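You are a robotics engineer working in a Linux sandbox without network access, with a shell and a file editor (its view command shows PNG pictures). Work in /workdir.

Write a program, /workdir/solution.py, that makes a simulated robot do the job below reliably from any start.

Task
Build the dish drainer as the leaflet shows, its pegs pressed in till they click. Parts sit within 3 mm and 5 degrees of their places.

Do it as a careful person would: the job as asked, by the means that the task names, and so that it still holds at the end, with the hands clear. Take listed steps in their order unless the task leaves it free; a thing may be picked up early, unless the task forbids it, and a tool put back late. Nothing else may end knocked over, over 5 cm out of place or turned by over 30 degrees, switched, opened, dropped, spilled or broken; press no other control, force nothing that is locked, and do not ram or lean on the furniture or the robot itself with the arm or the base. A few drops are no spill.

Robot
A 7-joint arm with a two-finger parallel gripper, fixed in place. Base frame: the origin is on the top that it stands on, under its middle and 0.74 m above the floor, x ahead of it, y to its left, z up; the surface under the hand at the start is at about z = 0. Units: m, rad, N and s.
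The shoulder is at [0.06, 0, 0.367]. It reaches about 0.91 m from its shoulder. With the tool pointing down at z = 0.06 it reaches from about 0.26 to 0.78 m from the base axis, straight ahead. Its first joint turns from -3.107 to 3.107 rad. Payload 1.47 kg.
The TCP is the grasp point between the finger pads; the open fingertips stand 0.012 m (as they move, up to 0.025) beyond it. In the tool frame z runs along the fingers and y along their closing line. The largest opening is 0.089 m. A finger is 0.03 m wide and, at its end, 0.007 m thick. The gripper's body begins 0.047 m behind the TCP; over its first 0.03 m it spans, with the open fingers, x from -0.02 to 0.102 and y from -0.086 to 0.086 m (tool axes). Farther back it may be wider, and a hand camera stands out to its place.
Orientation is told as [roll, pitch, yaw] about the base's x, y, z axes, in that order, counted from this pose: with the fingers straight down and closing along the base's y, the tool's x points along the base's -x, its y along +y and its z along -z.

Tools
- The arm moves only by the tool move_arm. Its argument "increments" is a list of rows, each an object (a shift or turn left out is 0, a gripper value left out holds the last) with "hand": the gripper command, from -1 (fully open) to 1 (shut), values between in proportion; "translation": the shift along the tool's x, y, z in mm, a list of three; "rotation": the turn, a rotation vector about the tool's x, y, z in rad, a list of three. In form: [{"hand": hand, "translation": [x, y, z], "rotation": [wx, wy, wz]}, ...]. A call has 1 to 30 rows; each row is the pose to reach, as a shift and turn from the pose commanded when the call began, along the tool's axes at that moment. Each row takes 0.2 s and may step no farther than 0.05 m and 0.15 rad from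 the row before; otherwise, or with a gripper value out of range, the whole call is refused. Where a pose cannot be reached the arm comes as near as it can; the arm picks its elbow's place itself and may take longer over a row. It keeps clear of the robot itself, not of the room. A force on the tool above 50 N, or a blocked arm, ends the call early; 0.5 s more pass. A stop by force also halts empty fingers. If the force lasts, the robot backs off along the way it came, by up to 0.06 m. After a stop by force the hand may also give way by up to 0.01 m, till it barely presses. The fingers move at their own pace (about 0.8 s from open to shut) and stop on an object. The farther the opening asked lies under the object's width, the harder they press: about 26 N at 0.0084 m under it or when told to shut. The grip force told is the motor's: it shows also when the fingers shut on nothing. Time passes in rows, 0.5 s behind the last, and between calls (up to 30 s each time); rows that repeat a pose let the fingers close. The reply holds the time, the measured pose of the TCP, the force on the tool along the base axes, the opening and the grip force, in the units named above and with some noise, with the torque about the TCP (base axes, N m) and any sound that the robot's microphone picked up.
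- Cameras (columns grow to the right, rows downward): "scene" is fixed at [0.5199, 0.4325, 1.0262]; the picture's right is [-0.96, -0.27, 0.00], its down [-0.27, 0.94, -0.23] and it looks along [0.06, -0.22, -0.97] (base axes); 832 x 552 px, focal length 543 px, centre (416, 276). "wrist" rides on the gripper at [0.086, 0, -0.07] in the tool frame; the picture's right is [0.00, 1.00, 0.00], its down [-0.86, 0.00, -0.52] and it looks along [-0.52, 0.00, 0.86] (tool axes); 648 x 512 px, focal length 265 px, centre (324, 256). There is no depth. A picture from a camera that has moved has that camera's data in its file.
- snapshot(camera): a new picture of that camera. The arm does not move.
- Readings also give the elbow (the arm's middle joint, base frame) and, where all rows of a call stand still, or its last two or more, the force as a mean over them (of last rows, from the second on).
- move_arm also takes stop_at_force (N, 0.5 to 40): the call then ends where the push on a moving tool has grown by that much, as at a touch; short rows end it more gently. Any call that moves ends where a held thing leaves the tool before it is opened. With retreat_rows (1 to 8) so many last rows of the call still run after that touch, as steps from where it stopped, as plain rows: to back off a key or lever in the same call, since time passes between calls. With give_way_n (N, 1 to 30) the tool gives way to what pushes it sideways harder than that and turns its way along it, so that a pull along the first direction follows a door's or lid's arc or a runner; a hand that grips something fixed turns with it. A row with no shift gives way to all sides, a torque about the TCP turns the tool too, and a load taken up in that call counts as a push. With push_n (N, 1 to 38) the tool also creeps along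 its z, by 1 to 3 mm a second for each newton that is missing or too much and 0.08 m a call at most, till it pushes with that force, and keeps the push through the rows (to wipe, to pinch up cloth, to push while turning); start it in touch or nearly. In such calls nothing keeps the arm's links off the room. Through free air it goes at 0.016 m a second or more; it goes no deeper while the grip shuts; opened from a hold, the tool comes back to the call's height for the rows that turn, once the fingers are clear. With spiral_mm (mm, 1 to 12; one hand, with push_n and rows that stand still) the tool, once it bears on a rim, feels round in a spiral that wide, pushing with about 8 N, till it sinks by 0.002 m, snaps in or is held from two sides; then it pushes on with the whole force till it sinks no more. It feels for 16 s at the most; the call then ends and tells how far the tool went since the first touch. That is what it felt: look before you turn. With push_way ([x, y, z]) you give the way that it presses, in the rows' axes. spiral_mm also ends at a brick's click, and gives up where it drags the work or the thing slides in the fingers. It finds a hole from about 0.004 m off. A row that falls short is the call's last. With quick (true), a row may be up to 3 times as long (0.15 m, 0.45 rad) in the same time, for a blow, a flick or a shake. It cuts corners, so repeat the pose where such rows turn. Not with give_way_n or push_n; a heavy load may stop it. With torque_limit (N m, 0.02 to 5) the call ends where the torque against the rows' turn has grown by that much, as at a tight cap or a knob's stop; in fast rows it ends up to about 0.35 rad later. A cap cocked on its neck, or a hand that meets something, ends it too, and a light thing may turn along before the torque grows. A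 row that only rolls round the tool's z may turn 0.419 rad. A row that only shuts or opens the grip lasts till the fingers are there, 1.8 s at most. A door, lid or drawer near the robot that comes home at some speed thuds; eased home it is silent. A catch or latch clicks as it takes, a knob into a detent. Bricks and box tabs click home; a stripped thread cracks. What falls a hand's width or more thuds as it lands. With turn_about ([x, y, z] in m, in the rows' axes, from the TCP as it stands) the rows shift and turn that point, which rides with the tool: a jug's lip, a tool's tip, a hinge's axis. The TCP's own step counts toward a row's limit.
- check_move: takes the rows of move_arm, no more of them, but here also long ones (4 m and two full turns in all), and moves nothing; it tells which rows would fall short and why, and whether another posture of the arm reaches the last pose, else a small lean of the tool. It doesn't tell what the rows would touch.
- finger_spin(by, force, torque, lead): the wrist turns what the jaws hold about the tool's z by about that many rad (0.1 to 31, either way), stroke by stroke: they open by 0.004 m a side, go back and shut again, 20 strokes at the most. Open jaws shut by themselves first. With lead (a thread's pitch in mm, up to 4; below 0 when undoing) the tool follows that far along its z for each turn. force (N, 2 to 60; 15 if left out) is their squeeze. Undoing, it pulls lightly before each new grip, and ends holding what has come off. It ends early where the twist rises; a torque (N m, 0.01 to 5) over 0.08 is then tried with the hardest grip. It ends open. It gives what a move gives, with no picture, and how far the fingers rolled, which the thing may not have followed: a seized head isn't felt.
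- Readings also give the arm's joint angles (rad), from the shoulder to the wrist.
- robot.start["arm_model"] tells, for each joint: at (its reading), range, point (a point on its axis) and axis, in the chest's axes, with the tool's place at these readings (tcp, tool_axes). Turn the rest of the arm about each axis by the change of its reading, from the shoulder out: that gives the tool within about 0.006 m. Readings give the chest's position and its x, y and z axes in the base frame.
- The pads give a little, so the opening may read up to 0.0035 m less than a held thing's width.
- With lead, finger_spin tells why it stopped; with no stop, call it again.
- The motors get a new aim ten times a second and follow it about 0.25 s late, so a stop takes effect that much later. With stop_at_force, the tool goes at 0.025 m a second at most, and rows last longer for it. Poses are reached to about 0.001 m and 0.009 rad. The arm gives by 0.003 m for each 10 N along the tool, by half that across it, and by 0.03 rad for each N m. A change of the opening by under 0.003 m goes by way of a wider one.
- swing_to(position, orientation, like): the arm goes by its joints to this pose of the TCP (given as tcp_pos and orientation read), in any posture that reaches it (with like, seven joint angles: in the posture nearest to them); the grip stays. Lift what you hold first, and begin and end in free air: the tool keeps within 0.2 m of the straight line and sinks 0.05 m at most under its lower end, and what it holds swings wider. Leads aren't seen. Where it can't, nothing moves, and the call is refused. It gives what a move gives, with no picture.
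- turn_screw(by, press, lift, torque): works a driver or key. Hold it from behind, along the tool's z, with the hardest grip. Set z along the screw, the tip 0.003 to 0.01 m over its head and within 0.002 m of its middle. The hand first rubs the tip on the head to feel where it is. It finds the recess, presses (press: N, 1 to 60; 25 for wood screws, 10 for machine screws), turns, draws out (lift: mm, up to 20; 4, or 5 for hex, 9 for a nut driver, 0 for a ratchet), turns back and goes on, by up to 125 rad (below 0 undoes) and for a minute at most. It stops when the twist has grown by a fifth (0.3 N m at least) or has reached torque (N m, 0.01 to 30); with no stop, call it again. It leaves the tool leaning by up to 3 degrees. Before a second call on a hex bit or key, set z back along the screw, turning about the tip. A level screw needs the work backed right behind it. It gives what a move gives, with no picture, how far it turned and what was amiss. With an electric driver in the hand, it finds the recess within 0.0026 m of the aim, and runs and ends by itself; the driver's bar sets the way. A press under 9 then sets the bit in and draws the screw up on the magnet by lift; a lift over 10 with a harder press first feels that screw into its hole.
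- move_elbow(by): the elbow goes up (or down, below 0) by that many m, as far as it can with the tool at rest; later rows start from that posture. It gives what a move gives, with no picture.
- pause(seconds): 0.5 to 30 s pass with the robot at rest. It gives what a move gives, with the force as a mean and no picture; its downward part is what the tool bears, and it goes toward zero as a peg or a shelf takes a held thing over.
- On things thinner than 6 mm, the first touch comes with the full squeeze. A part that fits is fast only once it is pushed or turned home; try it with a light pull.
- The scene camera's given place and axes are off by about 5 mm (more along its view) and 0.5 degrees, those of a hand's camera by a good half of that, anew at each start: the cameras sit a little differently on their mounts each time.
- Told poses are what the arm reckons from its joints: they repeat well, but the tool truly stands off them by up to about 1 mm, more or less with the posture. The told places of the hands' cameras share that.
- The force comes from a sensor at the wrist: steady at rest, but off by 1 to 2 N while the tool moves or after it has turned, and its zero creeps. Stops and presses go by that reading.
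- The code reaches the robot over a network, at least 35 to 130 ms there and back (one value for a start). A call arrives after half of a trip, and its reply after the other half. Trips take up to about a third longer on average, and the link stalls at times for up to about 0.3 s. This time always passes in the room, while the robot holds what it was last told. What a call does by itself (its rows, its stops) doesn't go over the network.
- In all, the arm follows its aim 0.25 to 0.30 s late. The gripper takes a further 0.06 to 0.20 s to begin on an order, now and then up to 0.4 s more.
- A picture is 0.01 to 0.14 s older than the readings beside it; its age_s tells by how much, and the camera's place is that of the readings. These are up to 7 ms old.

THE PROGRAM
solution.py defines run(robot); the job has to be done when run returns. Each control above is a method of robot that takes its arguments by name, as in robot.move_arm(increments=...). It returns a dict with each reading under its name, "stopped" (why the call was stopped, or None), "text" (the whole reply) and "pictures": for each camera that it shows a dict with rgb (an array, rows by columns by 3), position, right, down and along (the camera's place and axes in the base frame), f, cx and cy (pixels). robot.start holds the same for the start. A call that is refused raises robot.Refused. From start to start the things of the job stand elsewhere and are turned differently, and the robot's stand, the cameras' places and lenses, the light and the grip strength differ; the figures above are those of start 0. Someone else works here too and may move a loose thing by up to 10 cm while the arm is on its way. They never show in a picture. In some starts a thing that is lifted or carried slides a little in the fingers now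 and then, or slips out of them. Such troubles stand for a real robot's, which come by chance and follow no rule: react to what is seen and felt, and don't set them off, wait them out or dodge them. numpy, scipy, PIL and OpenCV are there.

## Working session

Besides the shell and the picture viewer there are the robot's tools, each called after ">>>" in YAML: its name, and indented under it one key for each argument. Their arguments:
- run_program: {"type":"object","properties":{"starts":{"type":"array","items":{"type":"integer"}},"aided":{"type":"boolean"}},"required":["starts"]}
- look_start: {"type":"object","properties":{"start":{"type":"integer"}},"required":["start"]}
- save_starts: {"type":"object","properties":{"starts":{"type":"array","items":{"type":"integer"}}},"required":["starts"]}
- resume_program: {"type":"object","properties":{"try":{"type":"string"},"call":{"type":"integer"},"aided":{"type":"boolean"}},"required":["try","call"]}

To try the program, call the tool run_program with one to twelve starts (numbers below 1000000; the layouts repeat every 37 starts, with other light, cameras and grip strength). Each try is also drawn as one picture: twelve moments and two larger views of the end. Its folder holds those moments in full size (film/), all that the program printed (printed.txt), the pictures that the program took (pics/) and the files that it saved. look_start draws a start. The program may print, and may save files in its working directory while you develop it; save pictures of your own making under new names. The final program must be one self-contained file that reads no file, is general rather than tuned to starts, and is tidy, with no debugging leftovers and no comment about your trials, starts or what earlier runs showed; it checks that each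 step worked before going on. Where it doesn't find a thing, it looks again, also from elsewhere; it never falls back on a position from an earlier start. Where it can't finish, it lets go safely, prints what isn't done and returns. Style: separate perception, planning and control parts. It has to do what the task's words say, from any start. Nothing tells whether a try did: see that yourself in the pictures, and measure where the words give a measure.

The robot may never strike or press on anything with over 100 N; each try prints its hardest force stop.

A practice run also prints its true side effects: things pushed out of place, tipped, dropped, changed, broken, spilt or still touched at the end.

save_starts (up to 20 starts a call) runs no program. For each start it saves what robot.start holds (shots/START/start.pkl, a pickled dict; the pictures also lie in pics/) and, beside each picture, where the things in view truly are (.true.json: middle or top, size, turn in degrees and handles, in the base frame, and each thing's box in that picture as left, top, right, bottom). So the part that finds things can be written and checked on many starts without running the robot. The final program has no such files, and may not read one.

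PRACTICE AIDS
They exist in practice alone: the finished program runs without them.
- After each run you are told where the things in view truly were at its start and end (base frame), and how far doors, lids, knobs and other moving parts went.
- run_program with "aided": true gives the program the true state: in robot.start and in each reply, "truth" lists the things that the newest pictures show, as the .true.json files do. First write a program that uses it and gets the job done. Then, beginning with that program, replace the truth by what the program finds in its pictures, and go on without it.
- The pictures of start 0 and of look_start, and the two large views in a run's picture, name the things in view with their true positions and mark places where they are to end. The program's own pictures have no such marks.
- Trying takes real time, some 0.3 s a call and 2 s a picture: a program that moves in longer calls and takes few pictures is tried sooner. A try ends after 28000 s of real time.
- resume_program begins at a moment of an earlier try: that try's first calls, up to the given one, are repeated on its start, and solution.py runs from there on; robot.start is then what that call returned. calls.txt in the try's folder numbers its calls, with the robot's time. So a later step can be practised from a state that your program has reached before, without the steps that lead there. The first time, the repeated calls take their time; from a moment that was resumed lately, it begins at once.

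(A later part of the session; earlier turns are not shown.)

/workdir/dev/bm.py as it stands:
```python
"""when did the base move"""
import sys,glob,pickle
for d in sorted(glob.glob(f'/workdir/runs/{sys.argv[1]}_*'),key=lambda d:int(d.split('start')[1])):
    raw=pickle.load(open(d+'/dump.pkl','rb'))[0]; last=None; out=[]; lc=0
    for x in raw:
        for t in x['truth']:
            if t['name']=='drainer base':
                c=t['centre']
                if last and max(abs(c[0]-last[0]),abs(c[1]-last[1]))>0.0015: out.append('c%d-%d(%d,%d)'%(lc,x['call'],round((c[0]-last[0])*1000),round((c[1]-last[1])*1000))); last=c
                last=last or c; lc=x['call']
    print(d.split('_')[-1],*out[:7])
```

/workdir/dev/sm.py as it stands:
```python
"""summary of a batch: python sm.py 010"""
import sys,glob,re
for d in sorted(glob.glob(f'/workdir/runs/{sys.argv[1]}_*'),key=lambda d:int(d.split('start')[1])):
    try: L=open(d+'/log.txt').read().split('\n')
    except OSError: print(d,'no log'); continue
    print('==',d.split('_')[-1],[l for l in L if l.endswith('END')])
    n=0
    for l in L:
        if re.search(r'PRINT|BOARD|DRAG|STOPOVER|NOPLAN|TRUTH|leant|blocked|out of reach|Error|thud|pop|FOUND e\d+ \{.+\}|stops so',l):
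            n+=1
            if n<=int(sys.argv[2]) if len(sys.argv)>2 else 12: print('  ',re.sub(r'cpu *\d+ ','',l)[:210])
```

>>> run_program:
  starts: [60,61,62,63,64,65,66,67]
  aided: true

```text
start 60: the program ran to its end; ended at 384 s after 276 calls; force stops 0; side effects: none; picture: runs/020_start60/film.png
truly, at the start (base frame, m): slotted rail middle [0.33, 0.03, 0.022], turned -90.0 degrees; slotted rail middle [0.272, 0.03, 0.022], turned -90.0 degrees; plate fin middle [0.87, 0.045, 0.048], turned -180.0 degrees; plate fin middle [0.836, 0.045, 0.048], turned -180.0 degrees; plate fin middle [0.802, 0.045, 0.048], turned -180.0 degrees; plate fin middle [0.768, 0.045, 0.048], turned -180.0 degrees; plate fin middle [0.734, 0.045, 0.048], turned -180.0 degrees; cutlery pot middle [0.198, 0.005, 0.056], turned -180.0 degrees; cup peg middle [0.43, 0.182, 0.054], turned -180.0 degrees; cup peg middle [0.372, 0.182, 0.054], turned -180.0 degrees; cup peg middle [0.314, 0.182, 0.054], turned -180.0 degrees; cup peg middle [0.256, 0.182, 0.054], turned -180.0 degrees; cup peg middle [0.198, 0.182, 0.054], turned -180.0 degrees
truly, at the end (base frame, m): slotted rail middle [0.57, -0.041, 0.037], turned 180.0 degrees; slotted rail middle [0.57, 0.039, 0.037], turned 0.0 degrees; plate fin middle [0.639, -0.001, 0.066], turned -180.0 degrees; plate fin middle [0.604, -0.001, 0.066], turned 180.0 degrees; plate fin middle [0.57, -0.001, 0.066], turned 180.0 degrees; plate fin middle [0.537, -0.001, 0.066], turned 180.0 degrees; plate fin middle [0.502, -0.001, 0.066], turned 180.0 degrees; cutlery pot middle [0.42, -0.011, 0.071], turned 135.0 degrees; cup peg middle [0.647, 0.104, 0.069], turned 163.0 degrees; cup peg middle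 [0.589, 0.104, 0.069], turned 164.0 degrees; cup peg middle [0.531, 0.104, 0.069], turned 165.0 degrees; cup peg middle [0.473, 0.104, 0.069], turned 150.0 degrees; cup peg middle [0.415, 0.104, 0.069], turned 136.0 degrees; drainer base middle [0.53, 0.03, 0.024], turned 180.0 degrees; grey work board middle [0.53, 0.065, 0.016], turned -180.0 degrees; dish drainer leaflet middle [0.528, -0.258, 0.133], turned -178.0 degrees

start 61: the program ran to its end; ended at 398 s after 283 calls; force stops 0; side effects: none; picture: runs/020_start61/film.png
truly, at the start (base frame, m): slotted rail middle [0.343, -0.084, 0.022], turned 89.0 degrees; slotted rail middle [0.272, -0.02, 0.022], turned -90.0 degrees; plate fin middle [0.87, -0.005, 0.048], turned -180.0 degrees; plate fin middle [0.836, -0.005, 0.048], turned -180.0 degrees; plate fin middle [0.802, -0.005, 0.048], turned -180.0 degrees; plate fin middle [0.768, -0.005, 0.048], turned -180.0 degrees; plate fin middle [0.734, -0.005, 0.048], turned -180.0 degrees; cutlery pot middle [0.225, 0.197, 0.052], turned -87.0 degrees; cup peg middle [0.43, 0.132, 0.054], turned -180.0 degrees; cup peg middle [0.372, 0.132, 0.054], turned -180.0 degrees; cup peg middle [0.314, 0.132, 0.054], turned -180.0 degrees; cup peg middle [0.256, 0.132, 0.054], turned -180.0 degrees; cup peg middle [0.198, 0.132, 0.054], turned -180.0 degrees; dish drainer leaflet middle [0.431, -0.34, 0.133], turned -174.0 degrees; drainer base middle [0.53, -0.02, 0.024], turned -180.0 degrees; grey work board middle [0.53, 0.015, 0.016], turned -180.0 degrees
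truly, at the end (base frame, m): slotted rail middle [0.57, -0.012, 0.037], turned 180.0 degrees; slotted rail middle [0.57, -0.092, 0.037], turned 0.0 degrees; plate fin middle [0.638, -0.052, 0.066], turned 180.0 degrees; plate fin middle [0.604, -0.052, 0.066], turned 180.0 degrees; plate fin middle [0.57, -0.051, 0.066], turned 180.0 degrees; plate fin middle [0.536, -0.052, 0.066], turned 180.0 degrees; plate fin middle [0.502, -0.051, 0.066], turned 180.0 degrees; cutlery pot middle [0.42, -0.061, 0.071], turned -145.0 degrees; cup peg middle [0.646, 0.054, 0.069], turned 166.0 degrees; cup peg middle [0.588, 0.054, 0.069], turned 149.0 degrees; cup peg middle [0.53, 0.054, 0.069], turned 149.0 degrees; cup peg middle [0.472, 0.054, 0.069], turned 150.0 degrees; cup peg middle [0.415, 0.054, 0.069], turned 150.0 degrees; drainer base middle [0.53, -0.02, 0.024], turned -180.0 degrees; grey work board middle [0.53, 0.015, 0.016], turned -180.0 degrees; dish drainer leaflet middle [0.431, -0.34, 0.133], turned -174.0 degrees

start 62: the program ran to its end; ended at 571 s after 372 calls; force stops 0; side effects: none; picture: runs/020_start62/film.png
truly, at the start (base frame, m): slotted rail middle [0.33, 0.08, 0.022], turned -90.0 degrees; slotted rail middle [0.272, 0.08, 0.022], turned -90.0 degrees; plate fin middle [0.87, 0.095, 0.048], turned -180.0 degrees; plate fin middle [0.836, 0.095, 0.048], turned -180.0 degrees; plate fin middle [0.802, 0.095, 0.048], turned -180.0 degrees; plate fin middle [0.768, 0.095, 0.048], turned -180.0 degrees; plate fin middle [0.734, 0.095, 0.048], turned -180.0 degrees; cutlery pot middle [0.198, 0.055, 0.056], turned -180.0 degrees; cup peg middle [0.43, 0.232, 0.054], turned -180.0 degrees; cup peg middle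 [0.372, 0.232, 0.054], turned -180.0 degrees; cup peg middle [0.314, 0.232, 0.054], turned -180.0 degrees; cup peg middle [0.256, 0.232, 0.054], turned -180.0 degrees; cup peg middle [0.198, 0.232, 0.054], turned -180.0 degrees; grey work board middle [0.53, 0.115, 0.016], turned -180.0 degrees; drainer base middle [0.53, 0.08, 0.024], turned -180.0 degrees
truly, at the end (base frame, m): slotted rail middle [0.57, 0.008, 0.037], turned -180.0 degrees; slotted rail middle [0.57, 0.089, 0.037], turned 0.0 degrees; plate fin middle [0.638, 0.049, 0.066], turned -180.0 degrees; plate fin middle [0.604, 0.049, 0.066], turned 180.0 degrees; plate fin middle [0.57, 0.049, 0.066], turned -180.0 degrees; plate fin middle [0.536, 0.048, 0.066], turned -180.0 degrees; plate fin middle [0.502, 0.049, 0.066], turned 180.0 degrees; cutlery pot middle [0.42, 0.04, 0.071], turned 120.0 degrees; cup peg middle [0.646, 0.154, 0.069], turned 165.0 degrees; cup peg middle [0.589, 0.155, 0.069], turned 164.0 degrees; cup peg middle [0.53, 0.154, 0.069], turned 150.0 degrees; cup peg middle [0.473, 0.154, 0.069], turned 150.0 degrees; cup peg middle [0.414, 0.154, 0.069], turned 151.0 degrees; drainer base middle [0.53, 0.08, 0.024], turned -180.0 degrees; grey work board middle [0.53, 0.115, 0.016], turned -180.0 degrees; dish drainer leaflet middle [0.599, -0.179, 0.133], turned 179.0 degrees

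start 63: the program ran to its end; ended at 433 s after 298 calls; force stops 0; side effects: none; picture: runs/020_start63/film.png
truly, at the start (base frame, m): slotted rail middle [0.33, 0.03, 0.022], turned -90.0 degrees; slotted rail middle [0.272, 0.03, 0.022], turned -90.0 degrees; plate fin middle [0.87, 0.045, 0.048], turned -180.0 degrees; plate fin middle [0.836, 0.045, 0.048], turned -180.0 degrees; plate fin middle [0.802, 0.045, 0.048], turned -180.0 degrees; plate fin middle [0.768, 0.045, 0.048], turned -180.0 degrees; plate fin middle [0.734, 0.045, 0.048], turned -180.0 degrees; cutlery pot middle [0.198, 0.005, 0.056], turned -180.0 degrees; cup peg middle [0.43, 0.182, 0.054], turned -180.0 degrees; cup peg middle [0.372, 0.182, 0.054], turned -180.0 degrees; cup peg middle [0.314, 0.182, 0.054], turned -180.0 degrees; cup peg middle [0.256, 0.182, 0.054], turned -180.0 degrees; cup peg middle [0.198, 0.182, 0.054], turned -180.0 degrees; drainer base middle [0.53, 0.03, 0.024], turned -180.0 degrees; grey work board middle [0.53, 0.065, 0.016], turned -180.0 degrees; dish drainer leaflet middle [0.623, -0.239, 0.133], turned -176.0 degrees
truly, at the end (base frame, m): slotted rail middle [0.57, -0.042, 0.037], turned 180.0 degrees; slotted rail middle [0.57, 0.039, 0.037], turned 0.0 degrees; plate fin middle [0.638, -0.001, 0.066], turned -180.0 degrees; plate fin middle [0.604, -0.002, 0.066], turned -180.0 degrees; plate fin middle [0.57, -0.001, 0.066], turned 180.0 degrees; plate fin middle [0.536, -0.001, 0.066], turned 180.0 degrees; plate fin middle [0.502, -0.001, 0.066], turned 180.0 degrees; cutlery pot middle [0.421, -0.011, 0.071], turned 135.0 degrees; cup peg middle [0.647, 0.104, 0.069], turned 163.0 degrees; cup peg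 middle [0.589, 0.104, 0.069], turned 163.0 degrees; cup peg middle [0.531, 0.104, 0.069], turned 163.0 degrees; cup peg middle [0.473, 0.104, 0.069], turned 151.0 degrees; cup peg middle [0.415, 0.104, 0.069], turned 150.0 degrees; drainer base middle [0.53, 0.03, 0.024], turned 180.0 degrees; grey work board middle [0.53, 0.065, 0.016], turned -180.0 degrees; dish drainer leaflet middle [0.623, -0.239, 0.133], turned -176.0 degrees

start 64: the program ran to its end; ended at 483 s after 315 calls; force stops 0; side effects: none; picture: runs/020_start64/film.png
truly, at the start (base frame, m): slotted rail middle [0.33, 0.08, 0.022], turned -90.0 degrees; slotted rail middle [0.255, 0.078, 0.022], turned -90.0 degrees; plate fin middle [0.87, 0.095, 0.048], turned -180.0 degrees; plate fin middle [0.836, 0.095, 0.048], turned -180.0 degrees; plate fin middle [0.802, 0.095, 0.048], turned -180.0 degrees; plate fin middle [0.768, 0.095, 0.048], turned -180.0 degrees; plate fin middle [0.734, 0.095, 0.048], turned -180.0 degrees; cutlery pot middle [0.198, 0.055, 0.056], turned -180.0 degrees; cup peg middle [0.43, 0.232, 0.054], turned -180.0 degrees; cup peg middle [0.372, 0.232, 0.054], turned -180.0 degrees; cup peg middle [0.314, 0.232, 0.054], turned -180.0 degrees; cup peg middle [0.256, 0.232, 0.054], turned -180.0 degrees; cup peg middle [0.198, 0.232, 0.054], turned -180.0 degrees
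truly, at the end (base frame, m): slotted rail middle [0.57, 0.009, 0.037], turned -180.0 degrees; slotted rail middle [0.57, 0.089, 0.037], turned -180.0 degrees; plate fin middle [0.638, 0.049, 0.066], turned 180.0 degrees; plate fin middle [0.604, 0.049, 0.066], turned 180.0 degrees; plate fin middle [0.571, 0.049, 0.066], turned 180.0 degrees; plate fin middle [0.536, 0.049, 0.066], turned 180.0 degrees; plate fin middle [0.502, 0.049, 0.066], turned 180.0 degrees; cutlery pot middle [0.421, 0.04, 0.071], turned 121.0 degrees; cup peg middle [0.646, 0.154, 0.069], turned 163.0 degrees; cup peg middle [0.589, 0.154, 0.069], turned 165.0 degrees; cup peg middle [0.531, 0.154, 0.069], turned 150.0 degrees; cup peg middle [0.473, 0.154, 0.069], turned 150.0 degrees; cup peg middle [0.415, 0.154, 0.069], turned 153.0 degrees; drainer base middle [0.53, 0.08, 0.024], turned -180.0 degrees; grey work board middle [0.53, 0.115, 0.016], turned -180.0 degrees; dish drainer leaflet middle [0.43, -0.23, 0.133], turned -169.0 degrees

start 65: the program ran to its end; ended at 391 s after 275 calls; force stops 0; side effects: none; picture: runs/020_start65/film.png
truly, at the start (base frame, m): slotted rail middle [0.33, 0.08, 0.022], turned -90.0 degrees; slotted rail middle [0.274, -0.036, 0.022], turned 84.0 degrees; plate fin middle [0.87, 0.095, 0.048], turned -180.0 degrees; plate fin middle [0.836, 0.095, 0.048], turned -180.0 degrees; plate fin middle [0.802, 0.095, 0.048], turned -180.0 degrees; plate fin middle [0.768, 0.095, 0.048], turned -180.0 degrees; plate fin middle [0.734, 0.095, 0.048], turned -180.0 degrees; cutlery pot middle [0.266, 0.165, 0.056], turned -25.0 degrees; cup peg middle [0.43, 0.232, 0.054], turned -180.0 degrees; cup peg middle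 [0.372, 0.232, 0.054], turned -180.0 degrees; cup peg middle [0.314, 0.232, 0.054], turned -180.0 degrees; cup peg middle [0.256, 0.232, 0.054], turned -180.0 degrees; cup peg middle [0.198, 0.232, 0.054], turned -180.0 degrees; dish drainer leaflet middle [0.578, -0.204, 0.133], turned -170.0 degrees; drainer base middle [0.53, 0.08, 0.024], turned -180.0 degrees
truly, at the end (base frame, m): slotted rail middle [0.57, 0.008, 0.037], turned 180.0 degrees; slotted rail middle [0.57, 0.089, 0.037], turned 0.0 degrees; plate fin middle [0.638, 0.049, 0.066], turned 180.0 degrees; plate fin middle [0.604, 0.049, 0.066], turned -180.0 degrees; plate fin middle [0.57, 0.049, 0.066], turned 180.0 degrees; plate fin middle [0.536, 0.049, 0.066], turned 180.0 degrees; plate fin middle [0.502, 0.049, 0.066], turned 180.0 degrees; cutlery pot middle [0.421, 0.04, 0.071], turned -69.0 degrees; cup peg middle [0.647, 0.154, 0.069], turned 164.0 degrees; cup peg middle [0.588, 0.154, 0.069], turned 164.0 degrees; cup peg middle [0.53, 0.154, 0.069], turned 150.0 degrees; cup peg middle [0.472, 0.154, 0.069], turned 150.0 degrees; cup peg middle [0.415, 0.154, 0.069], turned 151.0 degrees; drainer base middle [0.53, 0.08, 0.024], turned -180.0 degrees; grey work board middle [0.53, 0.115, 0.016], turned -180.0 degrees; dish drainer leaflet middle [0.578, -0.204, 0.133], turned -170.0 degrees

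start 66: the program ran to its end; ended at 411 s after 278 calls; force stops 0; side effects: none; picture: runs/020_start66/film.png
truly, at the start (base frame, m): slotted rail middle [0.33, 0.03, 0.022], turned -90.0 degrees; slotted rail middle [0.272, 0.03, 0.022], turned -90.0 degrees; plate fin middle [0.87, 0.045, 0.048], turned -180.0 degrees; plate fin middle [0.836, 0.045, 0.048], turned -180.0 degrees; plate fin middle [0.802, 0.045, 0.048], turned -180.0 degrees; plate fin middle [0.768, 0.045, 0.048], turned -180.0 degrees; plate fin middle [0.734, 0.045, 0.048], turned -180.0 degrees; cutlery pot middle [0.198, 0.005, 0.056], turned -180.0 degrees; cup peg middle [0.43, 0.182, 0.054], turned -180.0 degrees; cup peg middle [0.372, 0.182, 0.054], turned -180.0 degrees; cup peg middle [0.314, 0.182, 0.054], turned -180.0 degrees; cup peg middle [0.256, 0.182, 0.054], turned -180.0 degrees; cup peg middle [0.198, 0.182, 0.054], turned -180.0 degrees; drainer base middle [0.53, 0.03, 0.024], turned -180.0 degrees; grey work board middle [0.53, 0.065, 0.016], turned -180.0 degrees
truly, at the end (base frame, m): slotted rail middle [0.57, -0.041, 0.037], turned -180.0 degrees; slotted rail middle [0.57, 0.039, 0.037], turned 0.0 degrees; plate fin middle [0.638, -0.001, 0.066], turned 180.0 degrees; plate fin middle [0.604, -0.001, 0.066], turned 180.0 degrees; plate fin middle [0.57, -0.001, 0.066], turned -180.0 degrees; plate fin middle [0.536, -0.001, 0.066], turned 180.0 degrees; plate fin middle [0.502, -0.001, 0.066], turned 180.0 degrees; cutlery pot middle [0.421, -0.009, 0.071], turned 135.0 degrees; cup peg middle [0.647, 0.104, 0.069], turned 164.0 degrees; cup peg middle [0.589, 0.104, 0.069], turned 164.0 degrees; cup peg middle [0.53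, 0.104, 0.069], turned 165.0 degrees; cup peg middle [0.473, 0.104, 0.069], turned 150.0 degrees; cup peg middle [0.415, 0.104, 0.069], turned 136.0 degrees; drainer base middle [0.53, 0.03, 0.024], turned 180.0 degrees; grey work board middle [0.53, 0.065, 0.016], turned -180.0 degrees; dish drainer leaflet middle [0.643, -0.283, 0.133], turned 173.0 degrees

start 67: the program ran to its end; ended at 695 s after 447 calls; force stops 0; side effects: none; picture: runs/020_start67/film.png
truly, at the start (base frame, m): slotted rail middle [0.33, 0.03, 0.022], turned -90.0 degrees; slotted rail middle [0.272, 0.03, 0.022], turned -90.0 degrees; plate fin middle [0.87, 0.045, 0.048], turned -180.0 degrees; plate fin middle [0.836, 0.045, 0.048], turned -180.0 degrees; plate fin middle [0.802, 0.045, 0.048], turned -180.0 degrees; plate fin middle [0.768, 0.045, 0.048], turned -180.0 degrees; plate fin middle [0.734, 0.045, 0.048], turned -180.0 degrees; cutlery pot middle [0.198, 0.005, 0.056], turned -180.0 degrees; cup peg middle [0.43, 0.182, 0.054], turned -180.0 degrees; cup peg middle [0.372, 0.182, 0.054], turned -180.0 degrees; cup peg middle [0.314, 0.182, 0.054], turned -180.0 degrees; cup peg middle [0.256, 0.182, 0.054], turned -180.0 degrees; cup peg middle [0.198, 0.182, 0.054], turned -180.0 degrees; drainer base middle [0.53, 0.03, 0.024], turned -180.0 degrees; grey work board middle [0.53, 0.065, 0.016], turned -180.0 degrees; dish drainer leaflet middle [0.473, -0.217, 0.133], turned -179.0 degrees
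truly, at the end (base frame, m): slotted rail middle [0.586, -0.052, 0.037], turned 2.0 degrees; slotted rail middle [0.584, 0.029, 0.037], turned 2.0 degrees; plate fin middle [0.653, -0.008, 0.066], turned -178.0 degrees; plate fin middle [0.619, -0.009, 0.066], turned -179.0 degrees; plate fin middle [0.585, -0.011, 0.066], turned -178.0 degrees; plate fin middle [0.551, -0.012, 0.066], turned -178.0 degrees; plate fin middle [0.517, -0.014, 0.066], turned -178.0 degrees; cutlery pot middle [0.436, -0.025, 0.071], turned 137.0 degrees; cup peg middle [0.657, 0.097, 0.069], turned 152.0 degrees; cup peg middle [0.6, 0.095, 0.069], turned 166.0 degrees; cup peg middle [0.541, 0.093, 0.069], turned 166.0 degrees; cup peg middle [0.484, 0.092, 0.069], turned 152.0 degrees; cup peg middle [0.426, 0.09, 0.069], turned 152.0 degrees; drainer base middle [0.544, 0.019, 0.024], turned -178.0 degrees; grey work board middle [0.538, 0.06, 0.016], turned -180.0 degrees; dish drainer leaflet middle [0.473, -0.217, 0.133], turned -179.0 degrees
```

```bash
cd /workdir/runs; python3 ../dev/sm.py 020 14; python3 ../dev/bm.py 020;  for d in 020_*; do awk -v d=$d '/PLAN.* fin \[8/{w=1; match($0,/fin \[[0-9]+/); x=substr($0,RSTART+5,3); match($0,/cant -?[0-9]+/); c=substr($0,RSTART+5,RLENGTH-5); s=""; next} w&&/ w 0.0(0|1)[0-9]* [1-9]/&&n<4{match($0,/F \[[^]]*\] w [0-9.]+ [0-9.]+/); s=s" | "substr($0,RSTART+2,RLENGTH-2); n++} w&&/HELD/{sub(/.*HELD e[0-9]+ fin/,""); print substr(d,10),x,c,s,"=>",$0; w=0; n=0} /PRINT/{w=0;n=0}' $d/log.txt; done | sed 's/err.*//; s/, /,/g' | sort -k2,2n
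```

```text
== start60 ['384.2 c276 cpu 47 END']
   384.2 c276 PRINT The drainer is built.
== start61 ['397.7 c283 cpu 46 END']
   397.7 c283 PRINT The drainer is built.
== start62 ['570.9 c372 cpu141 END']
   140.7 c88 PRINT Looking again: the fin slipped out of the fingers.
   148.3 c93 TRUTH elsewhere plate fin [0.637, 0.066, 0.054] -165.0 90
   213.9 c120 PRINT Looking again: the fingers didn't close on the fin.
   221.2 c125 TRUTH elsewhere plate fin [0.685, 0.076, 0.032] 179.0 57
   448.0 c280 PRINT Looking again: the peg doesn't look seated.
   570.9 c372 PRINT The drainer is built.
== start63 ['433.3 c298 cpu 52 END']
   283.5 c187 PRINT Looking again: the peg doesn't look seated.
   433.3 c298 PRINT The drainer is built.
== start64 ['483.0 c315 cpu 56 END']
   172.5 c108 PRINT Looking again: the fin is stuck.
   483.0 c315 PRINT The drainer is built.
== start65 ['390.6 c275 cpu 45 END']
   390.6 c275 PRINT The drainer is built.
== start66 ['410.8 c278 cpu 47 END']
   410.8 c278 PRINT The drainer is built.
== start67 ['695.2 c447 cpu126 END']
    66.3 c36 BOARD True [4.9, -5.6, 0.0] err [-0.2, 0.6, -1.9] tilt 0.0/0
    70.1 c40 PRINT Looking again: the arm fell short of its aim.
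    79.1 c46 TRUTH elsewhere cutlery pot [0.206, 0.0, 0.056] -180.0 0
    79.1 c46 TRUTH elsewhere cup peg [0.322, 0.177, 0.054] -180.0 0
    79.1 c46 TRUTH elsewhere cup peg [0.264, 0.177, 0.054] -180.0 0
    79.1 c46 TRUTH elsewhere cup peg [0.206, 0.177, 0.054] -180.0 0
   101.8 c64 BOARD True [8.6, -5.3, -0.2] err [-0.6, 0.4, -2.1] tilt 0.0/0
   101.8 c64 PLAN e7 rail [577.0, -41.0, 26.0] hold [0.0, 0.0, -15.0] depth 10 cant 0 open 38 pick (184, [-2.0, 3.0]) place (182, [-50.0, -1.0]) STOPOVER [60.0, 145.7, 11.4] [130.0, 0.0, 0.0]
   131.4 c68 TRUTH elsewhere slotted rail [0.578, -0.04, 0.043] -176.0 3
   148.2 c79 TRUTH elsewhere slotted rail [0.599, 0.175, 0.019] -179.0 90
   170.6 c97 PLAN e11 rail [599.0, 175.0, 18.0] hold [0.0, 27.0, 14.0] depth 9 cant 0 open 44 pick (181, [0.0, 0.0]) place (362, [-55.0, -2.0]) STOPOVER [60.0, 143.0, -8.7] [35.0, 0.0, 0.0]
   194.0 c105 PRINT Looking again: the rail slipped out of the fingers.
   200.3 c110 TRUTH elsewhere slotted rail [0.599, 0.177, 0.019] -179.0 90
   222.5 c128 PLAN e15 rail [599.0, 177.0, 19.0] hold [0.0, 27.0, 14.0] depth 9 cant 0 open 44 pick (181, [0.0, -0.0]) place (362, [-55.0, -2.0]) STOPOVER [60.0, 143.0, -8.7] [35.0, 0.0, 0.0]
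start60
start61
start62
start63
start64
start65
start66
start67 c28-36(5,-6) c36-46(9,-5)
61 802 8  | [-2.6,0.0,1.5] w 0.0087 6.7 | [-2.6,0.3,-1.0] w 0.0084 5.6 | [-0.4,-0.2,-0.5] w 0.0059 10.0 | [0.1,-0.1,-0.3] w 0.0059 27.1 =>  0.64 d [0.4,-0.2,1.5] 
62 802 -8  | [-2.5,0.2,0.7] w 0.0087 5.3 | [-3.0,0.0,-1.0] w 0.0084 4.9 | [0.4,-0.1,-0.1] w 0.0061 11.8 | [0.1,0.0,-0.5] w 0.0061 12.0 =>  0.61 d [-0.2,-0.3,1.4] 
63 802 -8  | [-3.6,-0.4,1.2] w 0.0087 7.0 | [-2.6,0.4,-0.4] w 0.0084 5.0 | [0.0,-0.5,-0.1] w 0.0059 17.4 | [0.4,0.0,-0.2] w 0.0059 16.8 =>  0.62 d [0.2,0.1,2.9] 
64 802 8  | [-6.5,-0.2,3.0] w 0.0077 13.5 | [-5.1,0.0,-2.4] w 0.0067 11.9 | [-0.1,0.0,-0.8] w 0.0061 10.9 | [0.0,0.2,-0.2] w 0.0061 10.7 =>  0.62 d [-0.2,-0.0,1.5] 
65 802 -8  | [-3.1,-0.1,0.8] w 0.0088 6.6 | [-3.0,0.2,-0.8] w 0.0084 5.6 | [0.0,0.0,-0.5] w 0.006 16.1 | [0.1,-0.2,-0.3] w 0.006 15.7 =>  0.59 d [0.3,0.3,2.4] 
66 803 -8  | [-3.2,0.4,2.1] w 0.0092 7.1 | [-3.2,-0.2,-1.4] w 0.0084 4.9 | [-0.3,0.1,-0.9] w 0.006 15.7 | [0.6,-0.2,-0.5] w 0.006 15.8 =>  0.60 d [0.3,0.3,1.4] 
60 804 -8  | [-3.3,-0.3,1.7] w 0.0088 5.7 | [-2.5,0.0,-1.4] w 0.0085 5.1 | [0.3,-0.1,-0.5] w 0.0061 16.5 | [0.0,-0.2,-0.6] w 0.0061 16.9 =>  0.58 d [0.4,-0.2,-2.1] 
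67 810 8  | [-6.6,0.6,1.9] w 0.0072 11.4 | [-5.4,0.3,-1.6] w 0.0072 11.6 | [0.0,-0.1,-0.7] w 0.006 9.6 | [0.4,-0.2,5.7] w 0.006 26.9 =>  0.64 d [0.5,-0.3,-19.5] 
61 836 16  | [-3.2,0.2,0.9] w 0.0115 5.8 | [-2.6,0.1,-1.2] w 0.0115 5.7 | [0.1,-0.1,-0.3] w 0.0059 10.8 | [0.2,-0.2,-0.2] w 0.0059 10.7 =>  0.63 d [0.3,-0.2,0.5] 
62 836 -16  | [-3.2,-0.3,1.1] w 0.0118 8.7 | [-2.3,-0.5,-1.2] w 0.011 8.1 | [-0.2,0.3,-0.3] w 0.0061 10.0 | [-0.3,0.5,0.0] w 0.0061 9.7 =>  0.60 d [-0.1,0.1,-1.0] 
63 836 -16  | [-3.5,-0.4,1.2] w 0.0115 8.7 | [-4.4,0.0,-1.1] w 0.0104 12.0 | [0.0,-0.1,-0.9] w 0.0059 10.0 | [0.5,0.0,-0.4] w 0.0059 10.8 =>  0.64 d [-0.2,0.1,2.4] 
64 836 -16  | [-3.0,0.2,1.2] w 0.0112 10.3 | [-3.1,-0.6,-1.6] w 0.0104 8.7 | [-0.3,-0.2,-0.7] w 0.0061 9.3 | [0.0,0.1,-0.3] w 0.0061 9.1 =>  0.67 d [-0.1,-0.1,-0.5] 
65 836 -16  | [-2.7,-0.2,2.2] w 0.0116 8.9 | [-2.6,0.0,-0.5] w 0.0112 6.7 | [-0.2,0.1,-0.5] w 0.006 14.0 | [0.1,0.2,-0.6] w 0.006 13.8 =>  0.64 d [0.6,-0.3,0.5] 
60 837 -16  | [-3.1,-0.1,0.5] w 0.0116 7.9 | [-3.4,-0.5,-0.3] w 0.0112 7.5 | [-0.1,0.1,-0.4] w 0.0061 14.4 | [0.0,-0.1,-0.3] w 0.0061 14.4 =>  0.59 d [0.5,-0.1,1.4] 
66 837 -16  | [-3.3,0.0,1.3] w 0.0116 5.2 | [-2.8,0.0,-0.5] w 0.0116 5.8 | [-0.1,-0.3,-1.1] w 0.006 13.2 | [1.0,-0.8,-0.8] w 0.006 12.3 =>  0.62 d [0.3,-0.3,0.4] 
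67 845 -16  | [-5.8,0.0,2.0] w 0.0108 18.8 | [-3.0,0.1,-0.9] w 0.0113 6.1 | [0.0,0.1,-1.1] w 0.006 8.2 | [0.4,0.2,0.0] w 0.006 8.5 =>  0.60 d [0.1,-0.3,-0.1] 
62 870 -26  | [-3.9,-0.5,1.6] w 0.016 11.0 | [-4.0,0.0,-1.0] w 0.0156 9.2 | [-0.2,-0.1,-0.6] w 0.0061 20.8 | [0.1,-0.2,0.0] w 0.0061 21.6 =>  0.60 d [0.0,-0.3,-2.5] 
63 870 -26  | [-4.5,0.9,1.8] w 0.0168 12.1 | [-4.3,-0.5,-2.2] w 0.016 9.6 | [-0.2,0.1,-0.4] w 0.0059 15.6 | [0.6,0.2,0.0] w 0.0059 14.6 =>  0.62 d [0.1,-0.1,-0.5] 
64 870 -26  | [-2.6,0.1,0.8] w 0.016 7.9 | [-3.4,0.1,-0.6] w 0.0157 7.0 | [0.3,0.0,-0.3] w 0.0061 26.9 | [-0.2,0.2,-0.4] w 0.0061 27.4 =>  0.56 d [-0.5,-0.1,-2.6] 
65 870 -26  | [-4.8,-0.8,2.0] w 0.016 12.8 | [-4.4,-0.2,-0.9] w 0.0152 8.0 | [0.1,0.1,-0.5] w 0.006 27.0 | [0.1,0.3,-0.3] w 0.006 27.3 =>  0.60 d [0.3,0.0,-4.1] 
60 871 -26  | [-4.9,0.0,2.6] w 0.0163 14.3 | [-4.5,-0.5,-1.9] w 0.0156 9.0 | [-0.1,0.2,-0.4] w 0.0061 27.5 | [0.6,-0.4,-0.5] w 0.0061 27.3 =>  0.57 d [0.4,-0.5,-6.0] 
61 871 23  | [-2.3,-0.3,0.9] w 0.0149 7.7 | [-3.3,-0.2,-0.6] w 0.0139 6.4 | [0.2,0.2,-0.6] w 0.0059 27.3 | [0.1,-0.6,-0.1] w 0.0059 26.2 =>  0.57 d [0.1,0.2,-1.0] 
66 871 -26  | [-4.0,-1.0,3.1] w 0.0164 7.9 | [-2.5,-0.1,-1.2] w 0.0156 6.6 | [-0.3,0.1,-0.5] w 0.006 25.7 | [0.9,-0.8,-0.8] w 0.006 26.2 =>  0.61 d [0.3,-0.0,-3.6] 
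67 878 -26  | [-1.4,-1.0,0.4] w 0.0161 7.7 | [-3.8,-0.2,0.4] w 0.0161 8.8 | [0.2,-0.4,-0.6] w 0.006 27.3 | [0.3,-0.2,-0.4] w 0.006 27.3 =>  0.59 d [0.5,-0.3,-2.6] 
```

```bash
cd /workdir; ls; ls runs | tail -12; wc -l src/*; python3 dev/sm.py 020 14
```

```text
dev
pics
runs
shots
solution.py
src
start0
016_start8
017_start8
018_start5
019_start5
020_start60
020_start61
020_start62
020_start63
020_start64
020_start65
020_start66
020_start67
  110 src/00_head.py
  242 src/10_kit.py
   27 src/15_hand.py
  213 src/20_vision.py
  174 src/25_search.py
  233 src/28_scene.py
  413 src/40_plan.py
  162 src/60_control.py
  357 src/80_job.py
 1931 total
== start60 ['384.2 c276 cpu 47 END']
   384.2 c276 PRINT The drainer is built.
== start61 ['397.7 c283 cpu 46 END']
   397.7 c283 PRINT The drainer is built.
== start62 ['570.9 c372 cpu141 END']
   140.7 c88 PRINT Looking again: the fin slipped out of the fingers.
   148.3 c93 TRUTH elsewhere plate fin [0.637, 0.066, 0.054] -165.0 90
   213.9 c120 PRINT Looking again: the fingers didn't close on the fin.
   221.2 c125 TRUTH elsewhere plate fin [0.685, 0.076, 0.032] 179.0 57
   448.0 c280 PRINT Looking again: the peg doesn't look seated.
   570.9 c372 PRINT The drainer is built.
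== start63 ['433.3 c298 cpu 52 END']
   283.5 c187 PRINT Looking again: the peg doesn't look seated.
   433.3 c298 PRINT The drainer is built.
== start64 ['483.0 c315 cpu 56 END']
   172.5 c108 PRINT Looking again: the fin is stuck.
   483.0 c315 PRINT The drainer is built.
== start65 ['390.6 c275 cpu 45 END']
   390.6 c275 PRINT The drainer is built.
== start66 ['410.8 c278 cpu 47 END']
   410.8 c278 PRINT The drainer is built.
== start67 ['695.2 c447 cpu126 END']
    66.3 c36 BOARD True [4.9, -5.6, 0.0] err [-0.2, 0.6, -1.9] tilt 0.0/0
    70.1 c40 PRINT Looking again: the arm fell short of its aim.
    79.1 c46 TRUTH elsewhere cutlery pot [0.206, 0.0, 0.056] -180.0 0
    79.1 c46 TRUTH elsewhere cup peg [0.322, 0.177, 0.054] -180.0 0
    79.1 c46 TRUTH elsewhere cup peg [0.264, 0.177, 0.054] -180.0 0
    79.1 c46 TRUTH elsewhere cup peg [0.206, 0.177, 0.054] -180.0 0
   101.8 c64 BOARD True [8.6, -5.3, -0.2] err [-0.6, 0.4, -2.1] tilt 0.0/0
   101.8 c64 PLAN e7 rail [577.0, -41.0, 26.0] hold [0.0, 0.0, -15.0] depth 10 cant 0 open 38 pick (184, [-2.0, 3.0]) place (182, [-50.0, -1.0]) STOPOVER [60.0, 145.7, 11.4] [130.0, 0.0, 0.0]
   131.4 c68 TRUTH elsewhere slotted rail [0.578, -0.04, 0.043] -176.0 3
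   148.2 c79 TRUTH elsewhere slotted rail [0.599, 0.175, 0.019] -179.0 90
   170.6 c97 PLAN e11 rail [599.0, 175.0, 18.0] hold [0.0, 27.0, 14.0] depth 9 cant 0 open 44 pick (181, [0.0, 0.0]) place (362, [-55.0, -2.0]) STOPOVER [60.0, 143.0, -8.7] [35.0, 0.0, 0.0]
   194.0 c105 PRINT Looking again: the rail slipped out of the fingers.
   200.3 c110 TRUTH elsewhere slotted rail [0.599, 0.177, 0.019] -179.0 90
   222.5 c128 PLAN e15 rail [599.0, 177.0, 19.0] hold [0.0, 27.0, 14.0] depth 9 cant 0 open 44 pick (181, [0.0, -0.0]) place (362, [-55.0, -2.0]) STOPOVER [60.0, 143.0, -8.7] [35.0, 0.0, 0.0]
```

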